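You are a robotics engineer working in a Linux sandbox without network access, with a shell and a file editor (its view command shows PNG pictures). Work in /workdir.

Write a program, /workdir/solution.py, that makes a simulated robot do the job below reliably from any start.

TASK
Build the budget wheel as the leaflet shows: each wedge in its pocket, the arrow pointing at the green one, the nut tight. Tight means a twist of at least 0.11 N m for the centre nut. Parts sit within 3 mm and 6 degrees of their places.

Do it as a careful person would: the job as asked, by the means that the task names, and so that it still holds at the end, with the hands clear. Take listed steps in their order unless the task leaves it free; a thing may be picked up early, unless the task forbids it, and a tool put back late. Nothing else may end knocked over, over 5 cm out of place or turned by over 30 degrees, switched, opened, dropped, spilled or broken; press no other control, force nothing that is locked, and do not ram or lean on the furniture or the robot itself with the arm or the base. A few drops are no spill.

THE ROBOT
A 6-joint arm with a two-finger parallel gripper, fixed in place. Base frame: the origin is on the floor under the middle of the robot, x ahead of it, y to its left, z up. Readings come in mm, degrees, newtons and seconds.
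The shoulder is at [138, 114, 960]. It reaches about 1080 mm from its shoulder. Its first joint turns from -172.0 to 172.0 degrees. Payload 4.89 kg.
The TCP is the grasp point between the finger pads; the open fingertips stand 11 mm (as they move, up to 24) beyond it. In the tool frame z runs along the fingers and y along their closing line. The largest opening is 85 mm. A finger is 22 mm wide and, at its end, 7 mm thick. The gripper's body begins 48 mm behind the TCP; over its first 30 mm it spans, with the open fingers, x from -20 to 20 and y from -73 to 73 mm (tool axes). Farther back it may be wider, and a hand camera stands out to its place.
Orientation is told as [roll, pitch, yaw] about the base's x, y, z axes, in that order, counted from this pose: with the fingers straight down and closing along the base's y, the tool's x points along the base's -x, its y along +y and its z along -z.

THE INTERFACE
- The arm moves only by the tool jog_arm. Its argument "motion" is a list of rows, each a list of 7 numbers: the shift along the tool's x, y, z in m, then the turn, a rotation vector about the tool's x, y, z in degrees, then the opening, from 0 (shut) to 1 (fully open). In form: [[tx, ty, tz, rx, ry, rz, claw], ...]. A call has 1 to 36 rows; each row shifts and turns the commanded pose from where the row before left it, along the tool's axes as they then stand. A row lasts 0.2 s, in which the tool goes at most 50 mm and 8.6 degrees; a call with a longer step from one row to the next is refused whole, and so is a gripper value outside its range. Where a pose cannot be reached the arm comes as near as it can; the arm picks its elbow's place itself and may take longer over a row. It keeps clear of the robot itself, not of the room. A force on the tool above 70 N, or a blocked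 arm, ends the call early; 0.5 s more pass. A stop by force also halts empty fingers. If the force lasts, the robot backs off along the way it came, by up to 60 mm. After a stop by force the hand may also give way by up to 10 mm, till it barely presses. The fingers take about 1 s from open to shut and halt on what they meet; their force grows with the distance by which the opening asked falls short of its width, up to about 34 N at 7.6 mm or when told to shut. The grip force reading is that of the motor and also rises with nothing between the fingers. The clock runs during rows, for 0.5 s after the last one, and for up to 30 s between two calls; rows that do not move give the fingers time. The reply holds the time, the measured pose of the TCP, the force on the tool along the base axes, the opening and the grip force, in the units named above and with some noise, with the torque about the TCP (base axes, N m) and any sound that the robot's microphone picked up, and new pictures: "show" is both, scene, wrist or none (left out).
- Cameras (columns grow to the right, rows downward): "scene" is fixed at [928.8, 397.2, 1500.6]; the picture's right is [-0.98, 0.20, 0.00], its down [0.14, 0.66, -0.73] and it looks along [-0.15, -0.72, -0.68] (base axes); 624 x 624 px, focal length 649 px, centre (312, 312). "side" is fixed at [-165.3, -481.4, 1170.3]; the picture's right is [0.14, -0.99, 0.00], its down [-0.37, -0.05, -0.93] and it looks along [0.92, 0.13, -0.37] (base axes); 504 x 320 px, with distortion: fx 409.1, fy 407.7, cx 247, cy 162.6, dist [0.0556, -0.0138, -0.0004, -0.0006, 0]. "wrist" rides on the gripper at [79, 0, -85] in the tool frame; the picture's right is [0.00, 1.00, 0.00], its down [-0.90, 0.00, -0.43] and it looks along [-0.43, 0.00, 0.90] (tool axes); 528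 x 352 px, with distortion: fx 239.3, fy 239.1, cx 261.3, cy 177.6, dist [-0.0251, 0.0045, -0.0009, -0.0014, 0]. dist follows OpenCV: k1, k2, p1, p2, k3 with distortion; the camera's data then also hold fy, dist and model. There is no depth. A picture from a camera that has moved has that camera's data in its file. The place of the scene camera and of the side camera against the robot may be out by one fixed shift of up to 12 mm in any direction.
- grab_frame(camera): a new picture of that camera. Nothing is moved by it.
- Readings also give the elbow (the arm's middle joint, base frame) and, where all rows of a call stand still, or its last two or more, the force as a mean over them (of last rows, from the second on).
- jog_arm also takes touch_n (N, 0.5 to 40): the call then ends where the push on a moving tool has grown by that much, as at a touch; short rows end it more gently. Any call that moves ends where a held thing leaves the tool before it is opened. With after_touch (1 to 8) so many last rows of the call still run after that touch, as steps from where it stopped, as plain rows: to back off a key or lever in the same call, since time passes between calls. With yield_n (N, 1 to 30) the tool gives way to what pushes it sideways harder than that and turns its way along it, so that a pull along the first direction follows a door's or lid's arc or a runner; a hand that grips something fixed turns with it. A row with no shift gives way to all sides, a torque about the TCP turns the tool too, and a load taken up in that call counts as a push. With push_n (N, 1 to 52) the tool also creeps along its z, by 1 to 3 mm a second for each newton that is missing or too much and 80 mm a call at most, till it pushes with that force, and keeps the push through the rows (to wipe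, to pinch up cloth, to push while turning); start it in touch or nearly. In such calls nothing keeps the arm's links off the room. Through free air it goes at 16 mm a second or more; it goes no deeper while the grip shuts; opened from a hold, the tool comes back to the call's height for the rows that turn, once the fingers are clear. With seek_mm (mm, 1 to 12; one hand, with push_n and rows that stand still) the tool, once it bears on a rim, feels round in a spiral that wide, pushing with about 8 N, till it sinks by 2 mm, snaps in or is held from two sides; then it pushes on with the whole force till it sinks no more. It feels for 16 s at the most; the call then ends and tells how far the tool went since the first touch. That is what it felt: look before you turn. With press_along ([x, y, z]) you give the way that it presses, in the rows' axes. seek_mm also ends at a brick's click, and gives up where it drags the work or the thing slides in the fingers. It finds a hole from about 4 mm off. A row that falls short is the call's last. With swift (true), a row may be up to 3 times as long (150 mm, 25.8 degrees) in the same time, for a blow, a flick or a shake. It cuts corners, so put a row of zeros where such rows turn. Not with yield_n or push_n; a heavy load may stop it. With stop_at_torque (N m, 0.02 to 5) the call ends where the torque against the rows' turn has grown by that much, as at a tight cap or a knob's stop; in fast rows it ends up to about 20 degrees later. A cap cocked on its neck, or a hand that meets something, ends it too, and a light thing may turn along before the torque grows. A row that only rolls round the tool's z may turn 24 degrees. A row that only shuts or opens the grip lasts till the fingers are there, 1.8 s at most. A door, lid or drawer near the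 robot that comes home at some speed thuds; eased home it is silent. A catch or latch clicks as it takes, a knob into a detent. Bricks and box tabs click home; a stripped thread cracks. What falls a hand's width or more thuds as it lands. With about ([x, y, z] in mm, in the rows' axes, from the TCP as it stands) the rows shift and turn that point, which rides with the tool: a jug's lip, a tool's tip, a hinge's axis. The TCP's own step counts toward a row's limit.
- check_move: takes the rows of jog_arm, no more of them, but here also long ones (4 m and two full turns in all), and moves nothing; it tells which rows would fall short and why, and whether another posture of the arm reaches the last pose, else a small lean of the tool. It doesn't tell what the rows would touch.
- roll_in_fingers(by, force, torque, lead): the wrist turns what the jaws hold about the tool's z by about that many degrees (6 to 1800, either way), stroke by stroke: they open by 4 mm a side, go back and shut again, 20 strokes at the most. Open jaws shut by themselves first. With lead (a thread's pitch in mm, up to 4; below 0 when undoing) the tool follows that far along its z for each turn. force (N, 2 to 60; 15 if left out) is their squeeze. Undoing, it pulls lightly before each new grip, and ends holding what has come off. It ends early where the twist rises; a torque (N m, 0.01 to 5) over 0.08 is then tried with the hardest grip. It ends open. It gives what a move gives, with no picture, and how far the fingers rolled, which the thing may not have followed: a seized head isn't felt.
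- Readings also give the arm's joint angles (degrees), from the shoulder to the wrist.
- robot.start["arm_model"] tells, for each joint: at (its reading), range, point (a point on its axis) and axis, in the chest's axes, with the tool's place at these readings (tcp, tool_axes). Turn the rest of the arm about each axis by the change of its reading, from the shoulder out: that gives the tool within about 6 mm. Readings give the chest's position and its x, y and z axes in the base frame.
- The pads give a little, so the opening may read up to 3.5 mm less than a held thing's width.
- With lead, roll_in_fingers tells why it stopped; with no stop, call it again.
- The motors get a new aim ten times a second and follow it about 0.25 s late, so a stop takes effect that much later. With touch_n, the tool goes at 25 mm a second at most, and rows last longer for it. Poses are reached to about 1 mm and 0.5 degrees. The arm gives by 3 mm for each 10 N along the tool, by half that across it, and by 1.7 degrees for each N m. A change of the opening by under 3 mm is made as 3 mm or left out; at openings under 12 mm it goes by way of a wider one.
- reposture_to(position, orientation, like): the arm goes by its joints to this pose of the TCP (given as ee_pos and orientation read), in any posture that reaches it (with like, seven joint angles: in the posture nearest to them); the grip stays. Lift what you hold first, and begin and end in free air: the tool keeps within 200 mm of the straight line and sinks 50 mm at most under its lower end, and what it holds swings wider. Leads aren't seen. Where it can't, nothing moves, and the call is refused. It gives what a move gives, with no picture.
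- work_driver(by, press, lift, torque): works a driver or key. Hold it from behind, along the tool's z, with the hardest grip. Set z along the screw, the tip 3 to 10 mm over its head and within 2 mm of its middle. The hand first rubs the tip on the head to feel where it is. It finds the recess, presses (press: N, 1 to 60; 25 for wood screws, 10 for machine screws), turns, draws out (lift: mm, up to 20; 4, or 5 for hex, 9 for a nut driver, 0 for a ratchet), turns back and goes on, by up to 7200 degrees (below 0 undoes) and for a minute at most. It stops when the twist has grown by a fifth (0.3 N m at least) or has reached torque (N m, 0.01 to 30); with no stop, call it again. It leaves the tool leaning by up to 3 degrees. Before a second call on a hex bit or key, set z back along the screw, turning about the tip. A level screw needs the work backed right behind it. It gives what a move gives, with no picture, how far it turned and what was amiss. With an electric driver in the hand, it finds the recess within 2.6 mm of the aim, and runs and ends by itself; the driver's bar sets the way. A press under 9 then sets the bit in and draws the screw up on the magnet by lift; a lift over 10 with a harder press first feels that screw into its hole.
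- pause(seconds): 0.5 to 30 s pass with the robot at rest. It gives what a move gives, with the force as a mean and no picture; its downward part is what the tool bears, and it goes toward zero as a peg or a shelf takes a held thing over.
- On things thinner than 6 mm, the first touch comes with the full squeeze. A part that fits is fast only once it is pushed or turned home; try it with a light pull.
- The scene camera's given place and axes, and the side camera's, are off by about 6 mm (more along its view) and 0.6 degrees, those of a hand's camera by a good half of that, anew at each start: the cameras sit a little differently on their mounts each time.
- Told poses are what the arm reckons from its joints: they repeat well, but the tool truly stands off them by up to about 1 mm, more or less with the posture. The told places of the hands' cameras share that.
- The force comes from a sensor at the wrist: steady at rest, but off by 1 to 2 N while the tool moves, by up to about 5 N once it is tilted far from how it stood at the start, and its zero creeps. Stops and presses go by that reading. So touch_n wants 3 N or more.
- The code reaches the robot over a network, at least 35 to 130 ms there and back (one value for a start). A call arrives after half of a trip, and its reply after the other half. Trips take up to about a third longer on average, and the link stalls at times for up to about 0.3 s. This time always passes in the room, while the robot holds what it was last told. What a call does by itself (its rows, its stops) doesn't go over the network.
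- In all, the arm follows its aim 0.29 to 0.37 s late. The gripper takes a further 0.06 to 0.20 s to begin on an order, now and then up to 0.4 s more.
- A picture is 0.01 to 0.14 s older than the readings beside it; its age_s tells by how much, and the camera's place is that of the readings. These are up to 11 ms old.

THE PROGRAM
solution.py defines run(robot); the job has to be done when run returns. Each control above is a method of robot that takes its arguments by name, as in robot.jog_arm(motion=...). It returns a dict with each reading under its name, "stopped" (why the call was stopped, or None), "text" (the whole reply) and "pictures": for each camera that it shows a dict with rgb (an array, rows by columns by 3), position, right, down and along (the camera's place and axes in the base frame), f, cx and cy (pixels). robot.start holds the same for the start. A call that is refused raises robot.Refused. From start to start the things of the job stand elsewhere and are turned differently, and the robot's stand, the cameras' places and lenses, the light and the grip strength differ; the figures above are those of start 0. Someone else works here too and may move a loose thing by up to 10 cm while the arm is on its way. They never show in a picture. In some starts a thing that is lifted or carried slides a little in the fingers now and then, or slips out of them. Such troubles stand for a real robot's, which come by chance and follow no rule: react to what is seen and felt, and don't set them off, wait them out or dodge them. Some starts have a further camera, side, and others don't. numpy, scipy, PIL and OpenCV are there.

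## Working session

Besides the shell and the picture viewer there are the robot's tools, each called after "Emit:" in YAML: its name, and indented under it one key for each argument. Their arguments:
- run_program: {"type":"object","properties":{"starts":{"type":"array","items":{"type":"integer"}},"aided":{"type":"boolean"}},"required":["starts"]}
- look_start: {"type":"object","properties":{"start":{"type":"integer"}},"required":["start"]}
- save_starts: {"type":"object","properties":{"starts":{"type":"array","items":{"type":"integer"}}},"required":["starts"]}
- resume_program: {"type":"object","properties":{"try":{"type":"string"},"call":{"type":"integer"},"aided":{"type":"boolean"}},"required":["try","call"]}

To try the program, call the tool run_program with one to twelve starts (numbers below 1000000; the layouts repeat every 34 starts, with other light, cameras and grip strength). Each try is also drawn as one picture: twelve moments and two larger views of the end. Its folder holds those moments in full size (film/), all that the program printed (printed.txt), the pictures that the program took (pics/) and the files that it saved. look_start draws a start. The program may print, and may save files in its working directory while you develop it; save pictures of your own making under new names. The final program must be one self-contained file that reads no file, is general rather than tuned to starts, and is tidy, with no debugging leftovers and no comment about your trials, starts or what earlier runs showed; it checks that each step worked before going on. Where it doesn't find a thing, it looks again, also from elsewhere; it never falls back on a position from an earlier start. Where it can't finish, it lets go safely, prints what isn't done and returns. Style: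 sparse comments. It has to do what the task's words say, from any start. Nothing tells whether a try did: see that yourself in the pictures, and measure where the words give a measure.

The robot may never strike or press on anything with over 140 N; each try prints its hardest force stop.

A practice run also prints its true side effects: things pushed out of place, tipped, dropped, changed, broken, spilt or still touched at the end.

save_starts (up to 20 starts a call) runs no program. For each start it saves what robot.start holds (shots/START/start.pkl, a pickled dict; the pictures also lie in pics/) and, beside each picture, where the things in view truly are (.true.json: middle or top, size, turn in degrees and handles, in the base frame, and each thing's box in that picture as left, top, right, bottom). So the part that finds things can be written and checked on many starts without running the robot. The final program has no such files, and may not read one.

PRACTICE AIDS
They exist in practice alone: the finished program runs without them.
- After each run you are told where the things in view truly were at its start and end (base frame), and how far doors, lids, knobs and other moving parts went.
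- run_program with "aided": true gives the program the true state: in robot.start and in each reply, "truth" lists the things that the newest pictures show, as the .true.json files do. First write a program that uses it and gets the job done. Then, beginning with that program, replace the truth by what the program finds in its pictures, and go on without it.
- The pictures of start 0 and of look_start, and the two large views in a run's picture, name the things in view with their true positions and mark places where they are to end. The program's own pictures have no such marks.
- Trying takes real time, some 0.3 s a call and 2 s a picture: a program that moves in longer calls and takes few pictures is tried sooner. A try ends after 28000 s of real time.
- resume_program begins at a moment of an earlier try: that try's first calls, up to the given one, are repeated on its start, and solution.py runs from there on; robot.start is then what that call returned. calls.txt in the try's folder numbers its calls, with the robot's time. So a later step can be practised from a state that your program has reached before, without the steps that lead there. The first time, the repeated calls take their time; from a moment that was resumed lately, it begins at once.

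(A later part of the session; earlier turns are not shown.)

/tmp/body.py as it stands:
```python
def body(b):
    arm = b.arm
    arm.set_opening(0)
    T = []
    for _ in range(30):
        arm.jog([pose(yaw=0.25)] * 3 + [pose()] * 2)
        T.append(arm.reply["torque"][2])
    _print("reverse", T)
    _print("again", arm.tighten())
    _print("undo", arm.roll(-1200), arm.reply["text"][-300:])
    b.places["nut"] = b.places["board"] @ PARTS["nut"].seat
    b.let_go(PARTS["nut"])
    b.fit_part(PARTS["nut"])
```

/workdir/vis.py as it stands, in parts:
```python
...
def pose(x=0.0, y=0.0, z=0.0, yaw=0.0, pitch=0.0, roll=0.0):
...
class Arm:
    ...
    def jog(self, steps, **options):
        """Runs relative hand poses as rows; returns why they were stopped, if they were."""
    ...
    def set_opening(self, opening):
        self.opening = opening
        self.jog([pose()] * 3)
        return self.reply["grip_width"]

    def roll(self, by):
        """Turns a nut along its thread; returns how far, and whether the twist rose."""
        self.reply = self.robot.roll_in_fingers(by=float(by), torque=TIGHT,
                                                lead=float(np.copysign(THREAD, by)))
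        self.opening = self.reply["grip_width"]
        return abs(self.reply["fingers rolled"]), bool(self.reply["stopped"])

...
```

```bash
cd /workdir && sed -n 1,330p src/4_job.py
```

```text
# ---------------------------------------------------------------- the job

class Builder:
    def __init__(self, robot):
        self.robot, self.arm = robot, Arm(robot)
        self.mount = pose()
        self.table = DESK_HEIGHT
        self.board = Board()
        self.places = {}  # last seen poses of the board and the loose parts
        self.fixtures = {}  # poses of the leaflet and the wall
        self.footprints = []  # points known to be on the table
        self.blocked = []  # hand poses where a grip met something
        self.held = None  # the held part's pose in the hand frame

    def look(self, camera="wrist"):
        reply = {**self.arm.reply, **self.robot.grab_frame(camera=camera)}
        return View(reply, camera, self.mount if camera == "wrist" else pose())

    def above(self, frame, height, yaw=0.0, pitch=0.0, ahead=0.0):
        """A hand pose over a place, by default with the camera on the robot's side."""
        spot = pose(*frame[:2, 3], self.table + height, self.arm.heading(frame) + yaw)
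        return spot @ pose(ahead, pitch=pitch)

    def room(self, hands, opening):
        """The least distance between the hand and the fixtures."""
        return clearance(placed(hands, hand_points(opening)), bodies(self.fixtures))

    def travel(self, goal, part=None):
        """Goes to a pose over the parts, round the fixtures, with a part in hand or without."""
        arm = self.arm
        if part:
            lowest = placed(arm.hand @ self.held, part.solids[0].corners)[:, 2].min()
            arm.lift(max(0, self.table + CARRY - lowest))
        level = self.table + CARRY + 15
        up, over = (at_height(end, max(level, end[2, 3])) for end in (arm.hand, goal))
        routes = [[up, over, goal]]
        if self.fixtures:
            leaflet = self.fixtures["leaflet"]
            for ahead in (0, 110):
                out, back = (pose(*-leaflet[:3, 0] * max(0, ahead + (inv(leaflet) @ end)[0, 3]))
                             @ end for end in (up, over))
                routes.append([up, out, back, over, goal])

        def merit(route):
            hands = arm.path(arm.hand, route)
            spare = [self.room(hand, arm.opening) for hand in hands]
            if part:
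                spare += [clearance(points, bodies(self.fixtures))
                          for points in placed(hands @ self.held, part.solids[0].corners)]
            return -np.sum(np.minimum(np.subtract(spare, 25), 0) ** 2)

        arm.move(*max(routes, key=merit), step=28 if part else 35)

    # ------------------------------------------------------------ finding things

    def sight_board(self):
        """Finds the board and returns a view from high over it."""
        heading = self.arm.heading(self.arm.hand)
        self.arm.opening = 85
        sweep = [pose(yaw=heading + turn) @ pose(600) for turn in (10, -25, 45, -60)]
        for source in [*(c for c in self.robot.start["pictures"] if c != "wrist"), *sweep]:
            fixed = isinstance(source, str)
            guess = find_board(self.look(source), self.board, self.table, 0.25) if fixed else source
            if guess is None:
                continue
            self.travel(self.above(guess, 310, ahead=min(-40, 760 - gap(guess, pose()))))
            view = self.look()
            board = find_board(view, self.board, self.table)
            if board is not None:
                self.places["board"] = board
                self.measure_board([view])
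                return view
        raise Trouble("the board was not found")

    def calibrate(self):
        """Measures the hand camera's mount and the table's height on the board."""
        stations = [(190, 0, 0, 0), (120, -90, 0, 0), (120, 90, 0, 0), (110, 0, 0, 0),
                    (95, 0, 25, 35), (100, 0, -22, -35)]
        for _ in range(4):
            self.arm.lift(max(0, self.table + 310 - self.arm.hand[2, 3]))
            self.sight_board()
            pairs = []
            for station in stations:
                self.travel(self.above(self.places["board"], *station))
                view = self.look()
                rough = find_board(view, self.board, self.table)
                if rough is None:
                    break
                if gap(rough, self.places["board"]) > 22:
                    self.places["board"], pairs = rough, []
                fits = [fit([view], self.board, rough, (9, 9, 9, 5, 1, 1),
                            windows=(first, 4, 2.5, 1.5)) for first in (4, 7)]
                frame, agreement = max(fits, key=lambda result: result[1])
                if agreement > 0.7:
                    pairs.append(view.seek_edges(self.board, frame, 1.25))
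                    self.mount, self.places["board"] = solve_mount(pairs, self.places["board"])
            board = self.places["board"]
            if len(pairs) == len(stations) and min(p.agreement(board) for p in pairs) > 0.7:
                self.table = board[2, 3]
                return
            self.mount = pose()
        raise Trouble("the hand camera could not be calibrated")

    def survey(self, yaw, ahead):
        """Looks over the table from high up and notes where the loose parts lie."""
        board = self.places["board"]
        self.arm.opening = 85
        views = []
        for turn, more, pitch in SWEEP:
            spot = pose(yaw=turn) @ board
            outward = min(ahead + more, 800 - gap(spot, pose()))
            self.travel(self.above(spot, 320, 0, pitch, outward) @ pose(yaw=yaw))
            views.append(self.look())
        self.fixtures = self.fixtures or find_fixtures(views, board)
        for name in self.missing():
            frame = find_flat(views, PARTS[name], self.table, self.on_table(board, 650))
            if frame is not None:
                self.places[name] = frame
        for solid, frame in self.obstacles():
            self.footprints += list(placed(frame, solid.corners)[:, :2])

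    def missing(self):
        return [name for name in WEDGES + STACK if name not in self.board.parts]

    def on_table(self, near, within):
        """A test for spots where a loose part can lie."""
        def test(spot):
            return (clearance(lifted([spot], self.table + 1), bodies(self.fixtures)) > 5
                    and norm(spot - near[:2, 3]) < within)
        return test

    def locate(self, part, wary):
        """Measures a loose part at its last place, or else looks for it all over the table."""
        for lookout in [None, *LOOKOUTS]:
            if lookout:
                self.survey(*lookout)
            if part.name in self.places:
                agreement = 0 if wary else self.measure_flat(part)
                if agreement > 0.8 or self.study(part) or agreement > 0.6:
                    return
        raise Trouble("it was not found face up")

    def measure_flat(self, part):
        """Measures a part that was last seen on the bare table; returns how well it fits."""
        last = self.places[part.name]
        if last[2, 3] > self.table + 8 or gap(last, self.places["board"]) < 110:
            return 0
        self.arm.opening = part.width + 30
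        self.travel(pose(z=CARRY) @ last @ self.choose_grip(part))
        view = self.look()
        rough = find_flat([view], part, self.table, self.on_table(last, 170))
        if rough is None:
            return 0
        self.places[part.name], agreement = best_fit([view], part, rough, part.doubt())
        return agreement

    def study(self, part):
        """Measures a part from three sides, however it lies."""
        last, views = self.places[part.name], []
        self.arm.opening = 85
        for yaw in (-70, 0, 70):
            hands = [self.above(last, 140, ahead=ahead) @ pose(yaw=yaw) for ahead in (0, -50, -100)]
            self.travel(min(hands, key=lambda hand: self.strain(hand, 85, [])))
            views.append(self.look())
        frame = find_askew(views, part, self.table, self.on_table(last, 170), self.obstacles(part))
        if frame is None:
            return False
        board = self.places["board"]
        on_stud = part.thread and gap(frame, board) < 5 and frame[2, 3] < self.table + STUD - 2
        self.places[part.name] = at_height(board, frame[2, 3]) if on_stud else frame
        return True

    def confirm(self, part):
        """Refines a part's pose from close by; False if it is no longer there."""
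        view, before = self.look(), self.places[part.name]
        frame, agreement = best_fit([view], part, before, part.doubt(), covers=self.obstacles(part))
        self.places[part.name] = frame
        return (agreement > part.least and gap(before, frame) < 6
                and likeness([view], part, frame, 2)[0] > 0.25)

    def measure_board(self, views, covers=()):
        frame = self.places["board"]
        starts = [*SHIFTS, *[(0, 0, 0, yaw, 0, 0) for yaw in (-3, 3, -6)]]
        for _ in range(2):
            frame, agreement = best_fit(views, self.board, levelled(frame, self.table),
                                        (3, 3, 0.6, 2, 0.08, 0.08), starts, covers=covers)
            if agreement > 0.6:
                self.places["board"] = frame
                return True
            frame = find_board(views[-1], self.board, self.table)
            if frame is None:
                break
        return False

    def measure_held(self, view, part):
        """Updates the held part's pose in the hand; False if that isn't well known."""
        expected = view.hand @ pose(y=-self.held[1, 3]) @ self.held
        pads = view.hand @ pose(z=6 - fingertips(part.width))
        firm, loose = part.doubt((1.5, 0.3, 0.4, 3, 0.3, 0.3)), part.doubt((3, 0.3, 5, 6, 8, 0.5))
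        frame, agreement = best_fit([view], part, expected, firm, pivot=pads)
        slid = gap(frame, expected) > 1.5
        if slid or agreement < 0.85:
            other, more = free_fit([view], part, expected, loose, pads)
            if more > agreement + (-0.05 if slid else 0.1):
                frame, agreement, slid = other, more, norm((other - expected)[:3, 3]) > 2
        if agreement > part.least:
            self.held = inv(view.hand) @ frame
        return agreement > part.least and not (slid and part.round)

    # ------------------------------------------------------------ handling

    def obstacles(self, but=None):
        board = self.places["board"]
        things = {**self.places, **{name: board @ seat for name, seat in self.board.parts.items()}}
        if but:
            things.pop(but.name, None)
        return bodies(things)

    def strain(self, hand, opening, obstacles):
        """A penalty for a hand pose that is hard to reach or close to other things."""
        points = placed(hand, hand_points(opening))
        way = pose(z=np.linspace(0, CARRY, 4)) @ hand
        return (100 * max(0, abs(self.arm.twist(hand)) - self.arm.twist_limit)
                + 300 * max(0, 10 - min(map(self.arm.slack, way)))
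                + 100 * max(0, self.table - points[:, 2].min())
                + 2 * max(0, 22 - self.room(way, opening + 16)) ** 2
                + 4 * max(0, 5 - clearance(points, obstacles)) ** 2)

    def grip_cost(self, part, frame, grip):
        """How awkward a grip is, at the part's place and over its seat; 100 is too awkward."""
        obstacles, opening, hand = self.obstacles(part), part.width + 14, frame @ grip
        cost = self.strain(hand, opening, obstacles) + 3 * (self.arm.twist(hand) / 90) ** 2
        cost += 150 * sum(gap(hand, other) < 25 and norm((hand - other)[:3, :3]) < 0.6
                          for other in self.blocked)
        if tilt(grip) > 1:
            cost += 100 + tilt(grip)
        elif not part.round:
            cost += self.strain(self.places["board"] @ part.seat @ grip, opening, obstacles)
        if part.name in WEDGES:
            cost += ((abs(unpack(grip)[3]) - 85) / 25) ** 2
        return cost

    def choose_grip(self, part):
        """The hand's pose on the part. It leans only if there is no good upright grip."""
        cost = partial(self.grip_cost, part, self.places[part.name])
        grip = min(part.grips(0), key=cost)
        if cost(grip) > 100 and not self.seated(part, part.thread):
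            grip = min(np.vstack([part.grips(pitch) for pitch in range(-32, 33, 8)]), key=cost)
        return grip

    def approach(self, part):
        """Brings the open hand just over the part and returns the grip to take."""
        for wary in (False, False, True):
            self.locate(part, wary)
            grip = self.choose_grip(part)
            self.arm.opening = part.width + 14
            self.travel(pose(z=CARRY - HOVER) @ self.places[part.name] @ pose(z=HOVER) @ grip)
            if self.arm.lower(CARRY - HOVER, step=5, force=6):
                self.blocked.append(self.arm.hand)
                raise Trouble("the hand met something")
            if self.confirm(part):
                return grip
        raise Trouble("it could not be made out from close by")

    def grasp(self, part):
        arm = self.arm
        grip = self.approach(part)
        frame = self.places[part.name]
        arm.settle(frame @ pose(z=HOVER) @ grip, within=0.8)
        arm.lower((inv(frame) @ arm.hand - grip)[2, 3], step=3, way=frame[:3, 2])
        if (inv(frame) @ arm.hand - grip)[2, 3] > 3:
            self.blocked.append(arm.hand)
            arm.lift(HOVER)
            raise Trouble("the fingers met something")
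        if not -5 < arm.set_opening(0) - part.width < 3:
            raise Trouble("the grip missed")
        self.held = inv(arm.hand) @ frame
        self.held[1, 3] = 0

    def grasp_upright(self, part):
        """Grips a part from above, first moving it to a better place if the hand has to lean."""
        for _ in range(3):
            self.grasp(part)
            if tilt(self.held) < 4 and tilt(self.places[part.name]) < 1:
                return
            self.set_down(part)
        raise Trouble("it could not be gripped from above")

    def free_spot(self, part, taken):
        """A clear place near by where the held part can be gripped upright."""
        arm = self.arm
        here = levelled(arm.hand @ self.held, self.table)
        reach = np.arange(-250, 251, 25)
        x, y, turn = grid(reach, reach, (0, -30, 30) if part.name == "arrow" else 0)
        points = np.vstack([part.outline[::4, :3], part.middle]) * (1, 1, 0.5)
        top = Solid(lifted(np.array(self.footprints), -1e3, 1e4))
        obstacles = self.obstacles(part) + bodies(self.fixtures)

        def cost(spot):
            hand, body = spot @ inv(self.held), placed(spot, points)
            return (gap(spot, here) / 10 + max(0, top.heights(pose(), body).max())
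                    + 1000 * sum(gap(spot, other) < 70 for other in taken)
                    + 3 * max(0, 30 - arm.slack(pose(z=CARRY + 40) @ spot))
                    + 3 * max(0, abs(arm.twist(hand)) - arm.twist_limit + 10)
                    + 2 * max(0, 40 - self.room(np.array([hand, self.above(spot, 60)]), 85))
                    + max(0, 22 - clearance(body, obstacles)) ** 2)

        def handy(spot):
            return any(self.grip_cost(part, spot, grip) < 50 for grip in part.grips(0))

        spots = sorted(pose(x, y) @ here @ pose(yaw=turn), key=cost)
        return next(filter(handy, spots[:20]), spots[0])

    def set_down(self, part):
        """Lays the held part on the table, to be gripped anew."""
        taken = []
        for _ in range(3):
            taken.append(self.free_spot(part, taken))
            self.travel(pose(z=CARRY) @ taken[-1] @ inv(self.held), part)
            self.arm.lower(CARRY + 3, step=3)
            if (self.arm.hand @ self.held)[2, 3] < self.table + 6:
                break
        self.release(part)

    def release(self, part):
        if self.held is not None:
            self.places[part.name], self.held = self.arm.hand @ self.held, None
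        self.arm.set_opening(max(part.width, self.arm.reply["grip_width"]) + 9)
        self.arm.lift(45 if self.arm.hand[2, 3] < self.table + 130 else 0)
```

```bash
cd /workdir && sed -n 331,800p src/4_job.py; cat src/dev.py; cat mk.sh; cat sab.py
```

```text
    def let_go(self, part):
        """Gets the hand empty and clear after a step that did not work."""
        if self.held is not None and self.arm.set_opening(0) > 5:
            self.set_down(part)
        else:
            self.release(part)

    # ------------------------------------------------------------ building

    def aim(self, part, height, nudge=(0, 0)):
        """The hand's pose that holds the part over its seat, this high above the table."""
        board = self.places["board"]
        seat = board @ at_height(part.seat, height) @ pose(*nudge)
        hand = seat @ inv(self.held)
        if part.round:
            hand = seat @ pose(yaw=-self.arm.twist(hand)) @ inv(self.held)
        return hand

    def line_up(self, part):
        """Measures the held part and the board; tells whether the seat is right below."""
        view = self.look()
        if not self.measure_held(view, part):
            raise Trouble("it is not where it was gripped")
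        if not self.measure_board([view], bodies({part.name: view.hand @ self.held})):
            raise Trouble("the board has gone")
        return gap(self.aim(part, 0), view.hand) < 10

    def rise(self, part):
        """How far the held part stands above its seat."""
        return (inv(self.places["board"] @ part.seat) @ self.arm.hand @ self.held)[2, 3]

    def seated(self, part, spare=0.0):
        """Whether the part was last seen in its place, or at most this much above it."""
        seat = self.places["board"] @ part.seat
        x, y, z, yaw, *lean = unpack(inv(seat) @ self.places[part.name])
        return (norm([x, y, z - np.clip(z, 0, spare)]) < 2.5 and norm(lean) < 5
                and (part.round or abs(yaw) < 5))

    def carry(self, part):
        """Brings the held part over its seat, just above where its close fit begins."""
        arm = self.arm
        for _ in range(4):
            self.travel(self.aim(part, CARRY + 2), part)
            if self.line_up(part):
                arm.settle(self.aim(part, CARRY), within=0.8)
                arm.lower(arm.hand[2, 3] - self.aim(part, part.entry + 3)[2, 3], step=4)
                if self.line_up(part):
                    return
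        raise Trouble("the board keeps moving")

    def insert(self, part):
        arm = self.arm
        self.carry(part)
        for nudge in NUDGES:
            arm.settle(self.aim(part, part.entry + 3, nudge), 0.3, 10 if part.round else 50)
            for _ in range(2):  # the first touch may be a mere brush against the edge
                arm.lower(self.rise(part) + 2)
                if self.rise(part) < part.thread + 2:
                    return
            arm.move(self.aim(part, part.entry + 4), step=5)
            if not self.line_up(part):
                self.carry(part)
        raise Trouble("it would not go in")

    def screw(self, part):
        """Runs the nut down the stud and tightens it."""
        arm = self.arm
        start, height, rolled = arm.hand, min(self.rise(part), part.thread), 0
        self.places[part.name], self.held = arm.hand @ self.held, None
        for _ in range(14):
            more, stiff = arm.roll(360)
            rolled += more
            sunk = THREAD * rolled / 360
            arm.settle(pose(z=-sunk) @ start, within=0.5)
            if (stiff or sunk > height + 1) and arm.tighten() >= TIGHT_ENOUGH:
                if sunk > height - 2:
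                    return
                arm.roll(-rolled - 90)
                raise Trouble("it jammed on the thread")
            if sunk > height + 2:
                break
        raise Trouble("it did not get tight")

    def turn_aside(self, by):
        """Turns the hand on the spot, to the side with more room."""
        arm = self.arm

        def merit(hand):
            return min(25, self.room(hand, arm.opening)) - abs(arm.twist(hand)) / 30

        turns = [turn for turn in (-by, by) if abs(arm.twist(arm.hand) + turn) < arm.twist_limit]
        arm.move(max(arm.hand @ pose(yaw=turns), key=merit))

    def check_seat(self, part):
        """Looks whether the part lies in its place, and notes it as built if so."""
        self.arm.set_opening(80)
        views = [self.look()]
        self.turn_aside(60)
        views.append(self.look())
        if not self.measure_board(views, bodies({part.name: self.places["board"] @ part.seat})):
            raise Trouble("the board has gone")
        self.places[part.name], agreement = fit(
            views, part, self.places["board"] @ part.seat, part.doubt((2, 2, 0.4, 3, 0.3, 0.3)),
            windows=(2.5, 1.5, 1.25), covers=self.obstacles(part))
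        if agreement < 0.55 or not self.seated(part):
            if not (self.study(part) and self.seated(part)):
                raise Trouble("it does not lie in its place")
        self.board.parts[part.name] = inv(self.places["board"]) @ self.places.pop(part.name)

    def fit_part(self, part):
        for attempt in range(7):
            try:
                if attempt > 0:
                    self.let_go(part)
                    self.sight_board()
                if attempt in (3, 5):
                    self.survey(*LOOKOUTS[0])
                self.grasp_upright(part)
                if not self.seated(part, part.thread):
                    self.insert(part)
                if part.thread:
                    self.screw(part)
                self.release(part)
                self.check_seat(part)
                return
            except (Trouble, self.robot.Refused) as trouble:
                print(f"{part.name}: {trouble}")
        self.let_go(part)
        raise Trouble(f"{part.name} could not be fitted")

    def empty_pockets(self):
        """Looks over the whole wheel for wedges that are no longer in it."""
        view = self.sight_board()
        faces = {name: placed(self.places["board"] @ PARTS[name].seat,
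                              (PARTS[name].outline[:, :3] + PARTS[name].middle) / 2)
                 for name in WEDGES}
        return [name for name in WEDGES if np.mean(view.sample(name, faces[name]) == 0) > 0.75]

    def fit_wedges(self):
        names = WEDGES
        for _ in range(3):
            for name in names:
                self.fit_part(PARTS[name])
            names = self.empty_pockets()
            if not names:
                return
            for name in names:
                self.places[name] = self.places["board"] @ self.board.parts.pop(name)
        raise Trouble("the wedges do not stay in their pockets")

    def build(self):
        self.calibrate()
        for lookout in LOOKOUTS:
            self.survey(*lookout)
            if self.fixtures and all(name in self.places for name in PARTS):
                break
        self.fit_wedges()
        for name in STACK:
            self.fit_part(PARTS[name])
        self.travel(self.above(self.places["board"], 220))


def run(robot):
    builder = Builder(robot)
    try:
        builder.build()
    except (Trouble, robot.Refused) as trouble:
        print("Stopped:", trouble)
    if builder.missing():
        print("Not fitted:", ", ".join(builder.missing()))
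    else:
        print("The wheel is built and its nut is tight.")


# ===== development wrapper
import pickle, traceback, functools
np.set_printoptions(precision=2, suppress=True, linewidth=200)
_out = open("out.txt", "w")
_S = {"n": 0, "pic": 0, "truth": {}, "log": [], "b": None, "states": {}, "ctx": []}
def log(*a):
    print("[%d p%d]" % (_S["n"], _S["pic"]), *a, file=_out, flush=True)
class _Robot:
    def __init__(s, r): s._r = r; s._note(r.start)
    def _note(s, rep):
        for t in rep.get("truth", []): _S["truth"][t["name"]] = t
    def __getattr__(s, k):
        f = getattr(s._r, k)
        if k in ("start", "Refused"): return f
        def g(**kw):
            b = _S["b"]
            st = dict(mount=b.mount, table=b.table, places=dict(b.places), parts=dict(b.board.parts), held=b.held, fixtures=b.fixtures, footprints=list(b.footprints), opening=b.arm.opening, ctx=list(_S["ctx"]))
            _S["states"][_S["n"]] = st; st["reply"] = {k: v for k, v in b.arm.reply.items() if k not in ("pictures", "truth", "text", "arm_model")}
            rep = f(**kw); _S["n"] += 1; s._note(rep)
            if rep.get("pictures"):
                _S["log"].append((st, {**b.arm.reply, **rep})); _S["pic"] = len(_S["log"]) - 1
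            extra = [l for l in rep["text"].split("\n") if "sound" in l or "heard" in l or (rep["stopped"] and "as much as was asked" not in rep["stopped"] and "stopped" in l)]
            if extra: log("  !!", extra)
            return rep
        return g
_N = {"hub": "hub disc", "arrow": "pointer arrow", "nut": "centre nut", "board": "round budget board", "leaflet": "wheel leaflet"}
def _true(name):
    t = _S["truth"].get(_N.get(name, name + " wedge"))
    if t is None: return None
    off = {"hub": pose(0, 0, -5), "arrow": pose(-14, 0, -5), "nut": pose(0, 0, -8), "board": pose(0, 0, -32), "leaflet": pose(yaw=90) @ pose(-96.5, -210, -133)}.get(name, pose(19, 0, -17))
    return pose(*t["centre"], t["yaw"]) @ off, t["tilt"]
def _cmp(name, f):
    t = _true(name)
    return "" if t is None or f is None else "vs true %s tilt %s" % (unpack(inv(t[0]) @ f)[:4].round(1), t[1])
_fit = best_fit
def best_fit(*a, **k):
    r = _fit(*a, **k); _S["q"] = _S.get("q", []) + [round(float(r[1]), 2)]; return r
def _hook(cls, name, after):
    f = getattr(cls, name, None)
    if f is None: return
    def g(self, *a, **k):
        n0 = _S["n"]; _S["q"] = []; _S["ctx"].append(name + "".join(":" + x.name for x in a if isinstance(x, Part)))
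        try: r = f(self, *a, **k)
        except Trouble as e:
            if not hasattr(e, "seen"): e.seen = 1; log("TROUBLE", _S["ctx"], e)
            raise
        finally: _S["ctx"].pop()
        m = after(self, r, _S["n"] - n0, *a)
        if m: log(name, *m)
        return r
    setattr(cls, name, g)
_hook(Builder, "calibrate", lambda s, r, n: (unpack(s.mount), round(s.table, 2), _cmp("board", s.places["board"])))
_hook(Builder, "survey", lambda s, r, n, *a: ["missing", [k for k in WEDGES + STACK + ["leaflet"] if k not in {**s.places, **s.fixtures, **s.board.parts}]] + ["%s %s" % (k, _cmp(k, v)) for k, v in s.places.items() if _true(k) and gap(_true(k)[0], v) > 5])
for _n in ("measure_flat", "confirm", "study"): _hook(Builder, _n, lambda s, r, n, p, *a: (p.name, r, _S["q"], unpack(s.places.get(p.name, pose())), _cmp(p.name, s.places.get(p.name))))
_hook(Builder, "measure_board", lambda s, r, n, *a: (r, _S["q"], unpack(s.places["board"])[:4]))
_hook(Builder, "measure_held", lambda s, r, n, v, p, *a: (r, _S["q"], unpack(s.held), _cmp(p.name, v.hand @ s.held)))
_hook(Builder, "grasp", lambda s, r, n, p, *a: (p.name, unpack(s.held), s.arm.reply["grip_width"], s.arm.reply["grip_force"], "t", s.arm.reply["time"]))
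_hook(Builder, "rise", lambda s, r, n, p, *a: (round(r, 2), unpack(inv(s.places["board"] @ p.seat) @ s.arm.hand @ s.held), s.arm.reply["ft_force"]))
for _n in ("insert", "check_seat", "approach", "fit_part", "set_down", "screw"): _hook(Builder, _n, lambda *a: None)
_hook(Arm, "settle", lambda s, r, n, g, *a: (n, unpack(inv(g) @ s.hand)) if n > 4 else None)
_hook(Arm, "tighten", lambda s, r, n: ("NOTE", round(r, 2), n))
_hook(Arm, "roll", lambda s, r, n, *a: (a, r[0], int(r[1])))
_hook(Builder, "empty_pockets", lambda s, r, n: ("NOTE" if r else "", r))
_hook(Builder, "seated", lambda s, r, n, p, *a: (p.name, "yes" if r else "no", unpack(inv(s.places["board"] @ p.seat) @ s.places[p.name])) if r or not a else None)
_init = Builder.__init__
def _i(self, robot): _init(self, robot); _S["b"] = self
Builder.__init__ = _i
_run = run
_print = print
def print(*a, **k):
    if "file" in k: _print(*a, **k)
    else: log("PRINT", *a)
def run(robot):
    try: globals().get("_main", _run)(_Robot(robot))
    except Exception: log(traceback.format_exc()); _print("CRASH")
    log("END", _S["b"].arm.reply["time"])
    pickle.dump((_S["log"], _S["states"]), open("log.pkl", "wb"))

def _restore(robot, run_no, call):
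    import glob
    st = pickle.load(open(glob.glob("/workdir/runs/%03d_*/states.pkl" % run_no)[0], "rb"))[call]
    return _load(robot, st)
def _load(robot, st):
    b = Builder(robot)
    b.mount, b.table, b.places, b.held = st["mount"], st["table"], st["places"], st["held"]
    b.board.parts, b.arm.opening = st["parts"], st["opening"]
    b.fixtures = st["fixtures"]
    b.footprints = st.get("footprints") or [p for s, f in b.obstacles(None) for p in placed(f, s.corners)[:, :2]]
    return b
#!/bin/bash
cd /workdir; cat src/[1-4]_*.py > clean.py; cp clean.py vis.py
if [ "$1" = clean ]; then cp clean.py solution.py; else cat clean.py src/dev.py $1 > solution.py; fi
python3 -m py_compile solution.py

_rng = np.random.default_rng()
_dropped = set()
_travel = Builder.travel
def _t(self, goal, part=None):
    if part and part.name not in _dropped and "insert:" + part.name in _S["ctx"]:
        _dropped.add(part.name)
        fr = self.arm.path(self.arm.hand, [goal], 28)
        k = int(_rng.integers(max(1, len(fr) // 4), len(fr)))
        self.arm.move(fr[k]); self.arm.opening = part.width + 12
        self.arm.jog([pose()] * 2)
        log("NOTE sabotage", part.name, k, len(fr))
        raise Trouble("sabotage")
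    return _travel(self, goal, part)
Builder.travel = _t
_fp = Builder.fit_part
class _Skip(Exception): pass
_loc = Builder.locate
def _l(self, part):
    _S["tries"] += 1
    if _S["tries"] > 7: raise _Skip()
    return _loc(self, part)
Builder.locate = _l
_sv = Builder.survey
def _s(self, *a):
    if _S["ctx"]:
        _S["tries"] += 3
        if _S["tries"] > 7: raise _Skip()
    return _sv(self, *a)
Builder.survey = _s
def _f(self, part):
    _S["tries"] = 0
    try: _fp(self, part)
    except _Skip: log("NOTE skipped", part.name, _S["truth"].get(_N.get(part.name, part.name + " wedge")))
Builder.fit_part = _f
Builder.empty_pockets = (lambda f: lambda s: [] if f(s) else [])(Builder.empty_pockets)
```

```bash
cd /workdir && ls runs | tail -20; ls runs/021_start60331 2>/dev/null; for d in runs/021*; do echo $d; grep -n "roll\|tighten\|!!" $d/out.txt | tail -14; done; tail -50 runs/020_start60331/calls.txt | cut -c1-220
```

```text
018_start29
018_start30
018_start31
018_start32
018_start33
018_start7
019_start31
020_start11236
020_start20417
020_start31562
020_start3400
020_start45879
020_start5104
020_start60331
020_start7010
020_start77148
020_start9023
021_start60331
021_start7010
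021_start9023
calls.txt
film
film.png
log.pkl
out.txt
pics
printed.txt
solution.py
runs/021_start60331
32:[90 p28]   !! ['stopped in row 5: the held thing left the tool; the commanded pose is now the measured one']
140:[302 p86] roll (360,) 360.0 0
141:[304 p86] roll (360,) 360.0 0
142:[305 p86] roll (360,) 360.0 0
143:[307 p86] roll (360,) 360.0 0
144:[309 p86] roll (360,) 360.0 0
145:[311 p86] roll (360,) 360.0 0
146:[344 p86] tighten NOTE 0.16 32
runs/021_start7010
143:[316 p83] roll (360,) 360.0 0
144:[317 p83] roll (360,) 360.0 0
145:[319 p83] roll (360,) 360.0 0
146:[320 p83] roll (360,) 360.0 0
147:[321 p83] roll (360,) 360.0 0
148:[323 p83] roll (360,) 360.0 0
149:[340 p83] tighten NOTE 0.22 16
runs/021_start9023
23:[88 p30]   !! ['stopped in row 5: the held thing left the tool; the commanded pose is now the measured one']
166:[364 p99] roll (360,) 360.0 0
167:[366 p99] roll (360,) 360.0 0
168:[367 p99] roll (360,) 360.0 0
169:[369 p99] roll (360,) 360.0 0
170:[372 p99] roll (360,) 360.0 0
171:[373 p99]   !! ['stopped: the twist at the wrist rose to the torque asked for']
172:[373 p99] roll (360,) 331.0 1
173:[380 p99] tighten NOTE 0.25 6
287 542.7 s jog_arm
288 545.0 s jog_arm
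289 574.9 s roll_in_fingers
290 605.5 s roll_in_fingers
291 635.6 s roll_in_fingers
292 637.0 s jog_arm
293 667.8 s roll_in_fingers
294 698.2 s roll_in_fingers
295 699.6 s jog_arm
296 730.5 s roll_in_fingers
297 731.8 s jog_arm
298 733.8 s jog_arm
299 735.4 s jog_arm
300 736.9 s jog_arm
301 738.5 s jog_arm
302 740.1 s jog_arm
303 741.6 s jog_arm
304 743.2 s jog_arm
305 744.7 s jog_arm
306 746.3 s jog_arm
307 747.9 s jog_arm
308 749.4 s jog_arm
309 751.9 s jog_arm
310 753.4 s jog_arm
311 755.0 s jog_arm
312 756.5 s jog_arm
313 758.1 s jog_arm
314 759.7 s jog_arm
315 761.2 s jog_arm
316 762.8 s jog_arm
317 764.4 s jog_arm
318 766.0 s jog_arm
319 767.5 s jog_arm
320 769.1 s jog_arm
321 770.7 s jog_arm
322 772.2 s jog_arm
323 773.8 s jog_arm
324 775.4 s jog_arm
325 777.0 s jog_arm
326 778.5 s jog_arm
327 780.1 s jog_arm
328 781.7 s jog_arm
329 784.3 s jog_arm
330 786.1 s jog_arm
331 787.6 s jog_arm
332 789.4 s jog_arm
333 789.5 s grab_frame
334 792.3 s jog_arm
335 792.5 s grab_frame
336 799.2 s jog_arm
```

```bash
cd /workdir && cat res.py ed.py brief.sh; ls; cat start0/pics/000_scene.true.json 2>/dev/null | head -c 1500; ls shots | head -50
```

```text
# usage: python3 res.py run call body.py  -> builds solution.py that restores the state and runs body(b)
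import sys,pickle,glob,base64,os
run,call,body=sys.argv[1],int(sys.argv[2]),sys.argv[3]
st=pickle.load(open(glob.glob('/workdir/runs/%s/log.pkl'%run)[0],'rb'))[1]
st=st[call]
open('/tmp/extra.py','w').write('\nimport base64\n'+open(body).read()+'\ndef _main(robot):\n    _S["n"]=%d\n    body(_load(robot, pickle.loads(base64.b64decode(%r))))\n'%(call,base64.b64encode(pickle.dumps(st))))
os.system('/workdir/mk.sh /tmp/extra.py')
def sub(f,a,b,n=1):
    f='/workdir/src/'+{1:'1_model',2:'2_vision',3:'3_arm',4:'4_job'}.get(f,f)+'.py';s=open(f).read()
    assert s.count(a)>=1,('missing',a)
    assert n==0 or s.count(a)==n,('count',s.count(a),a)
    open(f,'w').write(s.replace(a,b))
def span(f,a,b,new):
    f='/workdir/src/'+{1:'1_model',2:'2_vision',3:'3_arm',4:'4_job'}.get(f,f)+'.py';s=open(f).read()
    i=s.index(a);j=s.index(b,i+1) if b else len(s)
    open(f,'w').write(s[:i]+new+s[j:])
#!/bin/bash
for d in /workdir/runs/$(printf %03d $1)_start${2:-*}; do echo "== $d"; grep -E "TROUBLE|!!|False|survey|END|Not done|Error|study|PRINT (Stop|Not)|NOTE" $d/out.txt | grep -v "rose to the torque" | grep -v "survey missing \[\]$" | sed 's/(the readings are from after.*//; s/fit_part:[a-z]*., .//' | tr -s ' ' | cut -c1-${W:-200}; done
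__pycache__
bench.py
brief.sh
bstudy.py
bsurvey.py
clean.py
col.py
ed.py
explore1.py
explore2.py
g1.py
g2.py
g3.py
g4.py
g5.py
geo.py
good_020.py
lab.py
last.sh
lint.py
mk.sh
mont.py
ov.py
par.pkl
pics
py
res.py
runs
sab.py
shots
solution.py
src
src_015
src_020
start0
t1.py
v
vis.py
0
1
10
11
12
13
14
15
16
17
18
19
2
20
21
22
23
24
25
26
27
28
29
3
30
31
32
33
4
5
6
7
8
9
```

```bash
cd /workdir && sed -n 130,150p runs/021_start60331/out.txt | cut -c1-200; cat > /tmp/b1.py <<'EOF'
def tr(b, tag):
    b.robot.grab_frame(camera="scene")
    t = _S["truth"]
    log(tag, "board", t["round budget board"]["yaw"], t["round budget board"]["centre"], "nut", t.get("centre nut"))
def body(b):
    arm = b.arm
    tr(b, "start")
    for k in range(4):
        r = arm.roll(40)
        log(arm.reply["text"].replace("\n", " | "))
        tr(b, "roll")
EOF
./py res.py 021_start60331 311 /tmp/b1.py
```

```text
[287 p84] confirm nut True [0.92] [ 787.43 -413.5   739.53    0.      0.01    0.01] vs true [  -0.6   -0.1   -0.5 -118. ] tilt 0
[289 p84] grasp nut [  0.37   0.   -27.37  40.3   -0.16  -0.26] 29.7 43.5 t 558.9
[292 p85] measure_held True [0.93] [  0.67   0.1  -27.65  40.3   -0.04  -0.2 ] vs true [  -0.4   -0.7   -0.7 -118.6] tilt 0
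[292 p85] measure_board True [0.93] [ 669.38 -320.39  740.48 -135.4 ]
[294 p86] measure_held True [0.88] [  0.87   0.17 -28.05  40.3    0.06  -0.15] vs true [  -0.7   -0.8   -1.2 -118.6] tilt 0
[294 p86] measure_board True [0.95] [ 669.53 -320.46  740.36 -135.41]
[300 p86] settle 6 [ 0.17 -0.33  0.29 -0.17  0.   -0.05]
[300 p86] rise 15.29 [  0.33   0.21  15.29 136.71   0.04  -0.04] [0.2, 0.0, -1.2]
[301 p86] rise 5.99 [  0.46   0.36   5.99 136.71   0.04  -0.04] [0.6, 0.4, -0.1]
[301 p86] rise 5.99 [  0.46   0.36   5.99 136.71   0.04  -0.04] [0.6, 0.4, -0.1]
[302 p86] roll (360,) 360.0 0
[304 p86] roll (360,) 360.0 0
[305 p86] roll (360,) 360.0 0
[307 p86] roll (360,) 360.0 0
[309 p86] roll (360,) 360.0 0
[311 p86] roll (360,) 360.0 0
[344 p86] tighten NOTE 0.16 32
[350 p88] measure_board True [0.54, 0.88] [ 669.84 -320.24  740.27 -153.4 ]
[350 p88] seated nut yes [ 0.31 -0.05 -0.09  0.   -0.01 -0.05]
[351 p88] PRINT The wheel is built and its nut is tight.
[351 p88] END 832.1
```

Emit:
resume_program:
  try: "021_start60331"
  call: 311
  aided: true

```text
start 60331: the program ran to its end; ended at 815 s after 9 calls; force stops 0; side effects: none; picture: runs/022_start60331/film.png
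truly, at the start (base frame, mm): round budget board middle [672.0, -318.0, 772.0], turned -135.0 degrees; blue wedge middle [643.0, -599.0, 757.0], turned -141.0 degrees; orange wedge middle [768.0, -147.0, 757.0], turned 32.0 degrees; purple wedge middle [458.0, -359.0, 757.0], turned -145.0 degrees; green wedge middle [456.0, -564.0, 757.0], turned -160.0 degrees; red wedge middle [973.0, 21.0, 757.0], turned 120.0 degrees; teal wedge middle [571.0, -504.0, 757.0], turned -139.0 degrees; yellow wedge middle [812.0, 6.0, 757.0], turned -32.0 degrees; pink wedge middle [339.0, -471.0, 757.0], turned 19.0 degrees; hub disc middle [932.0, -100.0, 745.0], turned -120.0 degrees; pointer arrow middle [525.0, -431.0, 745.0], turned 156.0 degrees; centre nut middle [787.0, -413.0, 748.0], turned 118.0 degrees
truly, at the end (base frame, mm): round budget board middle [669.0, -320.0, 772.0], turned -135.0 degrees; blue wedge middle [700.0, -273.0, 775.0], turned 56.0 degrees; orange wedge middle [629.0, -280.0, 775.0], turned 135.0 degrees; purple wedge middle [612.0, -321.0, 775.0], turned -178.0 degrees; green wedge middle [629.0, -359.0, 775.0], turned -135.0 degrees; red wedge middle [670.0, -376.0, 775.0], turned -88.0 degrees; teal wedge middle [703.0, -364.0, 775.0], turned -52.0 degrees; yellow wedge middle [719.0, -344.0, 775.0], turned -25.0 degrees; pink wedge middle [725.0, -323.0, 775.0], turned -3.0 degrees; hub disc middle [669.0, -320.0, 777.0], turned -139.0 degrees; pointer arrow middle [659.0, -330.0, 787.0], turned -133.0 degrees; centre nut middle [669.0, -320.0, 800.0], turned 112.0 degrees; wheel leaflet middle [1035.0, -208.0, 873.0], turned -135.0 degrees
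truly, parts that move: third window handle turns from 0 (shut) to 90 (open) degrees: 0 at the start, 0 to 0 on the way, 0 at the end
```

```bash
cd /workdir && cat runs/022_start60331/out.txt | cut -c1-700; cat runs/022_start60331/printed.txt
```

```text
[312 p0] start board -135.0 [669.0, -320.0, 772.0] nut {'name': 'centre nut', 'centre': [669.0, -320.0, 800.0], 'size': [30.0, 30.0, 16.0], 'yaw': 126.0, 'tilt': 0, 'foot_top_z': [792.0, 808.0]}
[313 p0]   !! ['stopped: the twist at the wrist rose to the torque asked for']
[313 p0] roll (40,) 9.0 1
[313 p0] time: 776.7 | ee_pos: [669.3, -320.2, 818.4] | orientation: [0.4, 1.1, -51.7] | ft_force: [0.5, 0.1, 0.1] | mean force: [0.6, -0.13, -0.05] | torque: [-0.02, 0.05, 0.0] | grip_width: 44.0 | grip_force: 0.1 | joint angles: [-39.2, 38.2, 0.0, 88.1, 125.3, 89.4, 12.6] | elbow: [268.0, -160.0, 1294.1] | chest position: [0.1, 0.2, 960.2] | chest axes: [[1.0, 0.0, 0.0], [0.0, 1.0, 0.0], [0.0, 0.0, 1.0]] | fingers rolled: 9.0 | strokes: 2 | stopped: the twist at the wrist rose to the torque asked for
[314 p1] roll board -135.0 [669.0, -320.0, 772.0] nut {'name': 'centre nut', 'centre': [669.0, -320.0, 800.0], 'size': [30.0, 30.0, 16.0], 'yaw': 113.0, 'tilt': 0, 'foot_top_z': [792.0, 808.0]}
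[315 p1]   !! ['stopped: the twist at the wrist rose to the torque asked for']
[315 p1] roll (40,) 0.0 1
[315 p1] time: 789.6 | ee_pos: [669.3, -320.3, 818.3] | orientation: [0.3, 1.0, -52.7] | ft_force: [0.3, 0.1, -0.1] | mean force: [0.41, 0.14, -0.12] | torque: [-0.02, 0.03, 0.01] | grip_width: 44.0 | grip_force: 0.1 | joint angles: [-39.1, 38.2, 0.0, 88.1, 125.3, 89.5, 13.5] | elbow: [268.0, -160.0, 1294.1] | chest position: [0.1, 0.2, 960.2] | chest axes: [[1.0, 0.0, 0.0], [0.0, 1.0, 0.0], [0.0, 0.0, 1.0]] | fingers rolled: 0.0 | strokes: 2 | stopped: the twist at the wrist rose to the torque asked for
[316 p2] roll board -135.0 [669.0, -320.0, 772.0] nut {'name': 'centre nut', 'centre': [669.0, -320.0, 800.0], 'size': [30.0, 30.0, 16.0], 'yaw': 112.0, 'tilt': 0, 'foot_top_z': [792.0, 808.0]}
[317 p2]   !! ['stopped: the twist at the wrist rose to the torque asked for']
[317 p2] roll (40,) 0.0 1
[317 p2] time: 802.2 | ee_pos: [669.3, -320.3, 818.1] | orientation: [0.1, 1.1, -52.5] | ft_force: [0.4, -0.2, 0.0] | mean force: [0.55, -0.38, -0.13] | torque: [0.02, 0.04, 0.02] | grip_width: 44.0 | grip_force: 0.0 | joint angles: [-39.1, 38.2, 0.0, 88.0, 125.3, 89.6, 13.4] | elbow: [269.0, -160.2, 1293.9] | chest position: [0.1, 0.2, 960.2] | chest axes: [[1.0, 0.0, 0.0], [0.0, 1.0, 0.0], [0.0, 0.0, 1.0]] | fingers rolled: 0.0 | strokes: 2 | stopped: the twist at the wrist rose to the torque asked for
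[318 p3] roll board -135.0 [669.0, -320.0, 772.0] nut {'name': 'centre nut', 'centre': [669.0, -320.0, 800.0], 'size': [30.0, 30.0, 16.0], 'yaw': 112.0, 'tilt': 0, 'foot_top_z': [792.0, 808.0]}
[319 p3]   !! ['stopped: the twist at the wrist rose to the torque asked for']
[319 p3] roll (40,) 0.0 1
[319 p3] time: 815.1 | ee_pos: [669.3, -320.5, 818.0] | orientation: [0.1, 1.1, -52.5] | ft_force: [0.8, -0.1, -0.6] | mean force: [0.57, -0.08, -0.46] | torque: [0.0, 0.1, 0.01] | grip_width: 44.0 | grip_force: 0.0 | joint angles: [-39.1, 38.3, 0.0, 88.0, 125.2, 89.7, 13.4] | elbow: [269.1, -161.2, 1294.1] | chest position: [0.1, 0.2, 960.2] | chest axes: [[1.0, 0.0, 0.0], [0.0, 1.0, 0.0], [0.0, 0.0, 1.0]] | fingers rolled: 0.0 | strokes: 2 | stopped: the twist at the wrist rose to the torque asked for
[320 p4] roll board -135.0 [669.0, -320.0, 772.0] nut {'name': 'centre nut', 'centre': [669.0, -320.0, 800.0], 'size': [30.0, 30.0, 16.0], 'yaw': 112.0, 'tilt': 0, 'foot_top_z': [792.0, 808.0]}
[320 p4] END 815.1
```

```bash
cd /workdir && for d in runs/0*; do if [ -f $d/out.txt ] && grep -q "roll" $d/out.txt; then echo -n "$d: "; grep -B3 -m1 "\] roll" $d/out.txt | grep -o "rise [0-9.]*" | tail -1 | tr '\n' ' '; grep -E "\] (roll|tighten)" $d/out.txt | sed 's/.*\] //; s/roll (360,) 360.0 0/./; s/roll //; s/tighten NOTE/T/' | cut -c1-40 | tr '\n' ';' | cut -c1-200; echo; fi; done
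```

```text
runs/011_start0: -123.0;-123.0;-123.0;-123.0;-123.0;-123.0;-123.0;-123.0;-123.0;

runs/012_start0: -123.0 arrow -123.0;-123.0 arrow -123.0;-123.0 arrow -123.0;-123.0 arrow -123.0;-123.0 arrow -123.0;-123.0 arrow -123.0;-123.0 arrow -123.0;

runs/016_start15: rise 6.2 (360,) (360.0, False);(360,) (360.0, False);(360,) (360.0, False);(360,) (360.0, False);(360,) (360.0, False);(360,) (360.0, False);T 0.21 7;

runs/016_start16: rise 7.05 (360,) (360.0, False);(360,) (360.0, False);(360,) (360.0, False);(360,) (360.0, False);(360,) (360.0, False);(360,) (360.0, False);(360,) (9.0, True);T 0.21 3;

runs/016_start17: rise 6.24 (360,) (360.0, False);(360,) (360.0, False);(360,) (360.0, False);(360,) (360.0, False);(360,) (360.0, False);(360,) (330.0, True);T 0.41 4;

runs/017_start18: rise 6.88 .;.;.;.;.;.;(360,) 1.0 1;T 0.22 4;

runs/017_start19: rise 6.42 .;.;.;.;.;.;T 0.24 9;

runs/017_start20: rise 6.15 .;.;.;.;.;.;T 0.23 7;

runs/017_start22: rise 6.39 .;.;.;.;.;.;T 0.26 9;

runs/017_start23: rise 6.19 .;.;.;.;.;.;T 0.23 9;

runs/017_start24: rise 6.08 .;.;.;.;.;.;T 0.22 5;

runs/017_start26: rise 6.61 .;.;.;.;.;.;(360,) 0.0 1;T 0.29 6;

runs/017_start27: rise 6.26 .;.;.;.;.;(360,) 331.0 1;T 0.28 5;

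runs/017_start28: rise 6.16 .;.;.;.;.;.;T 0.21 14;

runs/018_start10: rise 6.07 .;.;.;.;.;.;T 0.24 16;

runs/018_start11: rise 5.94 .;.;.;.;.;(360,) 331.0 1;T 0.35 5;

runs/018_start17: rise 6.48 .;.;.;.;.;.;T 0.03 20;(360,) 39.0 1;T 0.25 16;

runs/018_start25: rise 6.51 .;.;.;.;.;.;(360,) 9.0 1;T 0.22 11;

runs/018_start29: rise 6.63 .;.;.;.;.;.;(360,) 18.0 1;T 0.23 3;

runs/018_start30: rise 6.02 .;.;.;.;.;.;T 0.23 15;

runs/018_start31: rise 6.1 .;.;.;.;.;.;T 0.21 13;

runs/018_start32: rise 6.16 .;.;.;.;.;.;T 0.23 7;

runs/018_start33: rise 5.92 .;.;.;.;.;(360,) 331.0 1;T 0.27 3;

runs/018_start7: rise 6.05 .;.;.;.;.;.;T 0.22 10;

runs/019_start31: T 0.21 14;(-1200,) 880.0 0;.;.;(360,) 151.0 1;T 0.22 3;(360,) 6.0 1;T 0.21 12;

runs/021_start60331: rise 5.99 .;.;.;.;.;.;T 0.16 32;

runs/021_start7010: rise 6.41 .;.;.;.;.;.;T 0.22 16;

runs/021_start9023: rise 6.25 .;.;.;.;.;(360,) 331.0 1;T 0.25 6;

runs/022_start60331: (40,) 9.0 1;nut {'name': 'centre nut', 'centre': [66;(40,) 0.0 1;nut {'name': 'centre nut', 'centre': [66;(40,) 0.0 1;nut {'name': 'centre nut', 'centre': [66;(40,) 0.0 1;nut {'name': 'centre nut', 'c
```

```bash
cd /workdir && cat > /tmp/b1.py <<'EOF'
def tr(b, tag):
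    b.robot.grab_frame(camera="scene")
    t = _S["truth"]
    log(tag, "board", t["round budget board"]["yaw"], "nut", t.get("centre nut")["yaw"])
def body(b):
    arm = b.arm
    tr(b, "start")
    for k in range(2):
        r = arm.roll(40)
        tr(b, "roll")
    zero = np.mean([b.robot.pause(seconds=0.5)["torque"][2] for _ in range(4)])
    arm.set_opening(27)
    log("grip", arm.reply["grip_force"], zero)
    for k in range(14):
        arm.jog([pose(yaw=0.5)] * 2 + [pose()] * 2)
        log("rev", k, round(arm.reply["torque"][2] - zero, 2), arm.reply["orientation"])
        if k % 3 == 2: tr(b, "   ")
EOF
./py res.py 021_start60331 311 /tmp/b1.py
```

```text
(no output)
```

Emit:
resume_program:
  try: "021_start60331"
  call: 311
  aided: true

```text
start 60331: the program ran to its end; ended at 821 s after 28 calls; force stops 0; side effects: wheel nut is still touched; picture: runs/023_start60331/film.png
truly, at the start (base frame, mm): round budget board middle [672.0, -318.0, 772.0], turned -135.0 degrees; blue wedge middle [643.0, -599.0, 757.0], turned -141.0 degrees; orange wedge middle [768.0, -147.0, 757.0], turned 32.0 degrees; purple wedge middle [458.0, -359.0, 757.0], turned -145.0 degrees; green wedge middle [456.0, -564.0, 757.0], turned -160.0 degrees; red wedge middle [973.0, 21.0, 757.0], turned 120.0 degrees; teal wedge middle [571.0, -504.0, 757.0], turned -139.0 degrees; yellow wedge middle [812.0, 6.0, 757.0], turned -32.0 degrees; pink wedge middle [339.0, -471.0, 757.0], turned 19.0 degrees; hub disc middle [932.0, -100.0, 745.0], turned -120.0 degrees; pointer arrow middle [525.0, -431.0, 745.0], turned 156.0 degrees; centre nut middle [787.0, -413.0, 748.0], turned 118.0 degrees
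truly, at the end (base frame, mm): round budget board middle [669.0, -320.0, 772.0], turned -133.0 degrees; blue wedge middle [699.0, -272.0, 775.0], turned 58.0 degrees; orange wedge middle [628.0, -282.0, 775.0], turned 137.0 degrees; purple wedge middle [612.0, -323.0, 775.0], turned -176.0 degrees; green wedge middle [631.0, -361.0, 775.0], turned -133.0 degrees; red wedge middle [673.0, -376.0, 775.0], turned -86.0 degrees; teal wedge middle [705.0, -363.0, 775.0], turned -50.0 degrees; yellow wedge middle [721.0, -342.0, 775.0], turned -23.0 degrees; pink wedge middle [726.0, -321.0, 775.0], turned -1.0 degrees; hub disc middle [669.0, -320.0, 777.0], turned -137.0 degrees; pointer arrow middle [660.0, -331.0, 787.0], turned -130.0 degrees; centre nut middle [669.0, -320.0, 800.0], turned 125.0 degrees; wheel leaflet middle [1035.0, -208.0, 873.0], turned -135.0 degrees
```

```bash
cd /workdir && cat runs/023_start60331/out.txt | cut -c1-200
```

```text
[312 p0] start board -135.0 nut 126.0
[313 p0]   !! ['stopped: the twist at the wrist rose to the torque asked for']
[313 p0] roll (40,) 9.0 1
[314 p1] roll board -135.0 nut 113.0
[315 p1]   !! ['stopped: the twist at the wrist rose to the torque asked for']
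[315 p1] roll (40,) 0.0 1
[316 p2] roll board -135.0 nut 112.0
[321 p2] grip 16.0 0.0025
[322 p2] rev 0 -0.22 [0.2, 1.1, -52.0]
[323 p2] rev 1 -0.22 [0.2, 1.0, -50.8]
[324 p2] rev 2 -0.09 [0.1, 1.0, -50.0]
[325 p3]     board -135.0 nut 114.0
[326 p3] rev 3 -0.1 [0.2, 1.1, -48.6]
[327 p3] rev 4 -0.1 [0.2, 1.1, -47.7]
[328 p3] rev 5 -0.0 [0.2, 1.1, -46.8]
[329 p4]     board -135.0 nut 117.0
[330 p4] rev 6 -0.09 [0.2, 1.1, -45.8]
[331 p4] rev 7 -0.1 [0.2, 1.1, -44.7]
[332 p4] rev 8 0.01 [0.2, 1.1, -43.7]
[333 p5]     board -135.0 nut 120.0
[334 p5] rev 9 0.01 [0.2, 1.1, -42.7]
[335 p5] rev 10 0.04 [0.4, 0.9, -41.7]
[336 p5] rev 11 0.01 [0.4, 0.9, -40.6]
[337 p6]     board -135.0 nut 123.0
[338 p6] rev 12 0.01 [0.4, 1.0, -39.6]
[339 p6] rev 13 -0.0 [0.3, 0.9, -38.5]
[339 p6] END 820.7
```

```bash
cd /workdir && cat > /tmp/b1.py <<'EOF'
def tr(b, tag):
    b.robot.grab_frame(camera="scene")
    t = _S["truth"]
    log(tag, "board", t["round budget board"]["yaw"], "nut", t.get("centre nut")["yaw"])
def body(b):
    arm = b.arm
    tr(b, "start")
    for tq in (0.06, 0.08, 0.11, 0.13, 0.15, 0.15, 0.17, 0.2, 0.25, 0.3, 0.4, 0.6):
        rep = b.robot.roll_in_fingers(by=40.0, torque=tq, lead=1.25)
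        log(tq, rep["text"].split("\n")[-3:], rep["ee_pos"], rep["orientation"])
        tr(b, "roll")
EOF
./py res.py 021_start60331 311 /tmp/b1.py
```

```text
(no output)
```

Emit:
resume_program:
  try: "021_start60331"
  call: 311
  aided: true

```text
start 60331: the program ran to its end; ended at 914 s after 25 calls; force stops 0; side effects: none; picture: runs/024_start60331/film.png
truly, at the start (base frame, mm): round budget board middle [672.0, -318.0, 772.0], turned -135.0 degrees; blue wedge middle [643.0, -599.0, 757.0], turned -141.0 degrees; orange wedge middle [768.0, -147.0, 757.0], turned 32.0 degrees; purple wedge middle [458.0, -359.0, 757.0], turned -145.0 degrees; green wedge middle [456.0, -564.0, 757.0], turned -160.0 degrees; red wedge middle [973.0, 21.0, 757.0], turned 120.0 degrees; teal wedge middle [571.0, -504.0, 757.0], turned -139.0 degrees; yellow wedge middle [812.0, 6.0, 757.0], turned -32.0 degrees; pink wedge middle [339.0, -471.0, 757.0], turned 19.0 degrees; hub disc middle [932.0, -100.0, 745.0], turned -120.0 degrees; pointer arrow middle [525.0, -431.0, 745.0], turned 156.0 degrees; centre nut middle [787.0, -413.0, 748.0], turned 118.0 degrees
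truly, at the end (base frame, mm): round budget board middle [669.0, -319.0, 772.0], turned -168.0 degrees; blue wedge middle [721.0, -297.0, 775.0], turned 23.0 degrees; orange wedge middle [657.0, -263.0, 775.0], turned 102.0 degrees; purple wedge middle [620.0, -289.0, 775.0], turned 149.0 degrees; green wedge middle [613.0, -331.0, 775.0], turned -168.0 degrees; red wedge middle [639.0, -368.0, 775.0], turned -121.0 degrees; teal wedge middle [674.0, -376.0, 775.0], turned -85.0 degrees; yellow wedge middle [699.0, -367.0, 775.0], turned -58.0 degrees; pink wedge middle [715.0, -353.0, 775.0], turned -37.0 degrees; hub disc middle [669.0, -319.0, 777.0], turned -173.0 degrees; pointer arrow middle [655.0, -322.0, 787.0], turned -166.0 degrees; centre nut middle [669.0, -319.0, 800.0], turned 71.0 degrees; wheel leaflet middle [1035.0, -208.0, 873.0], turned -135.0 degrees
```

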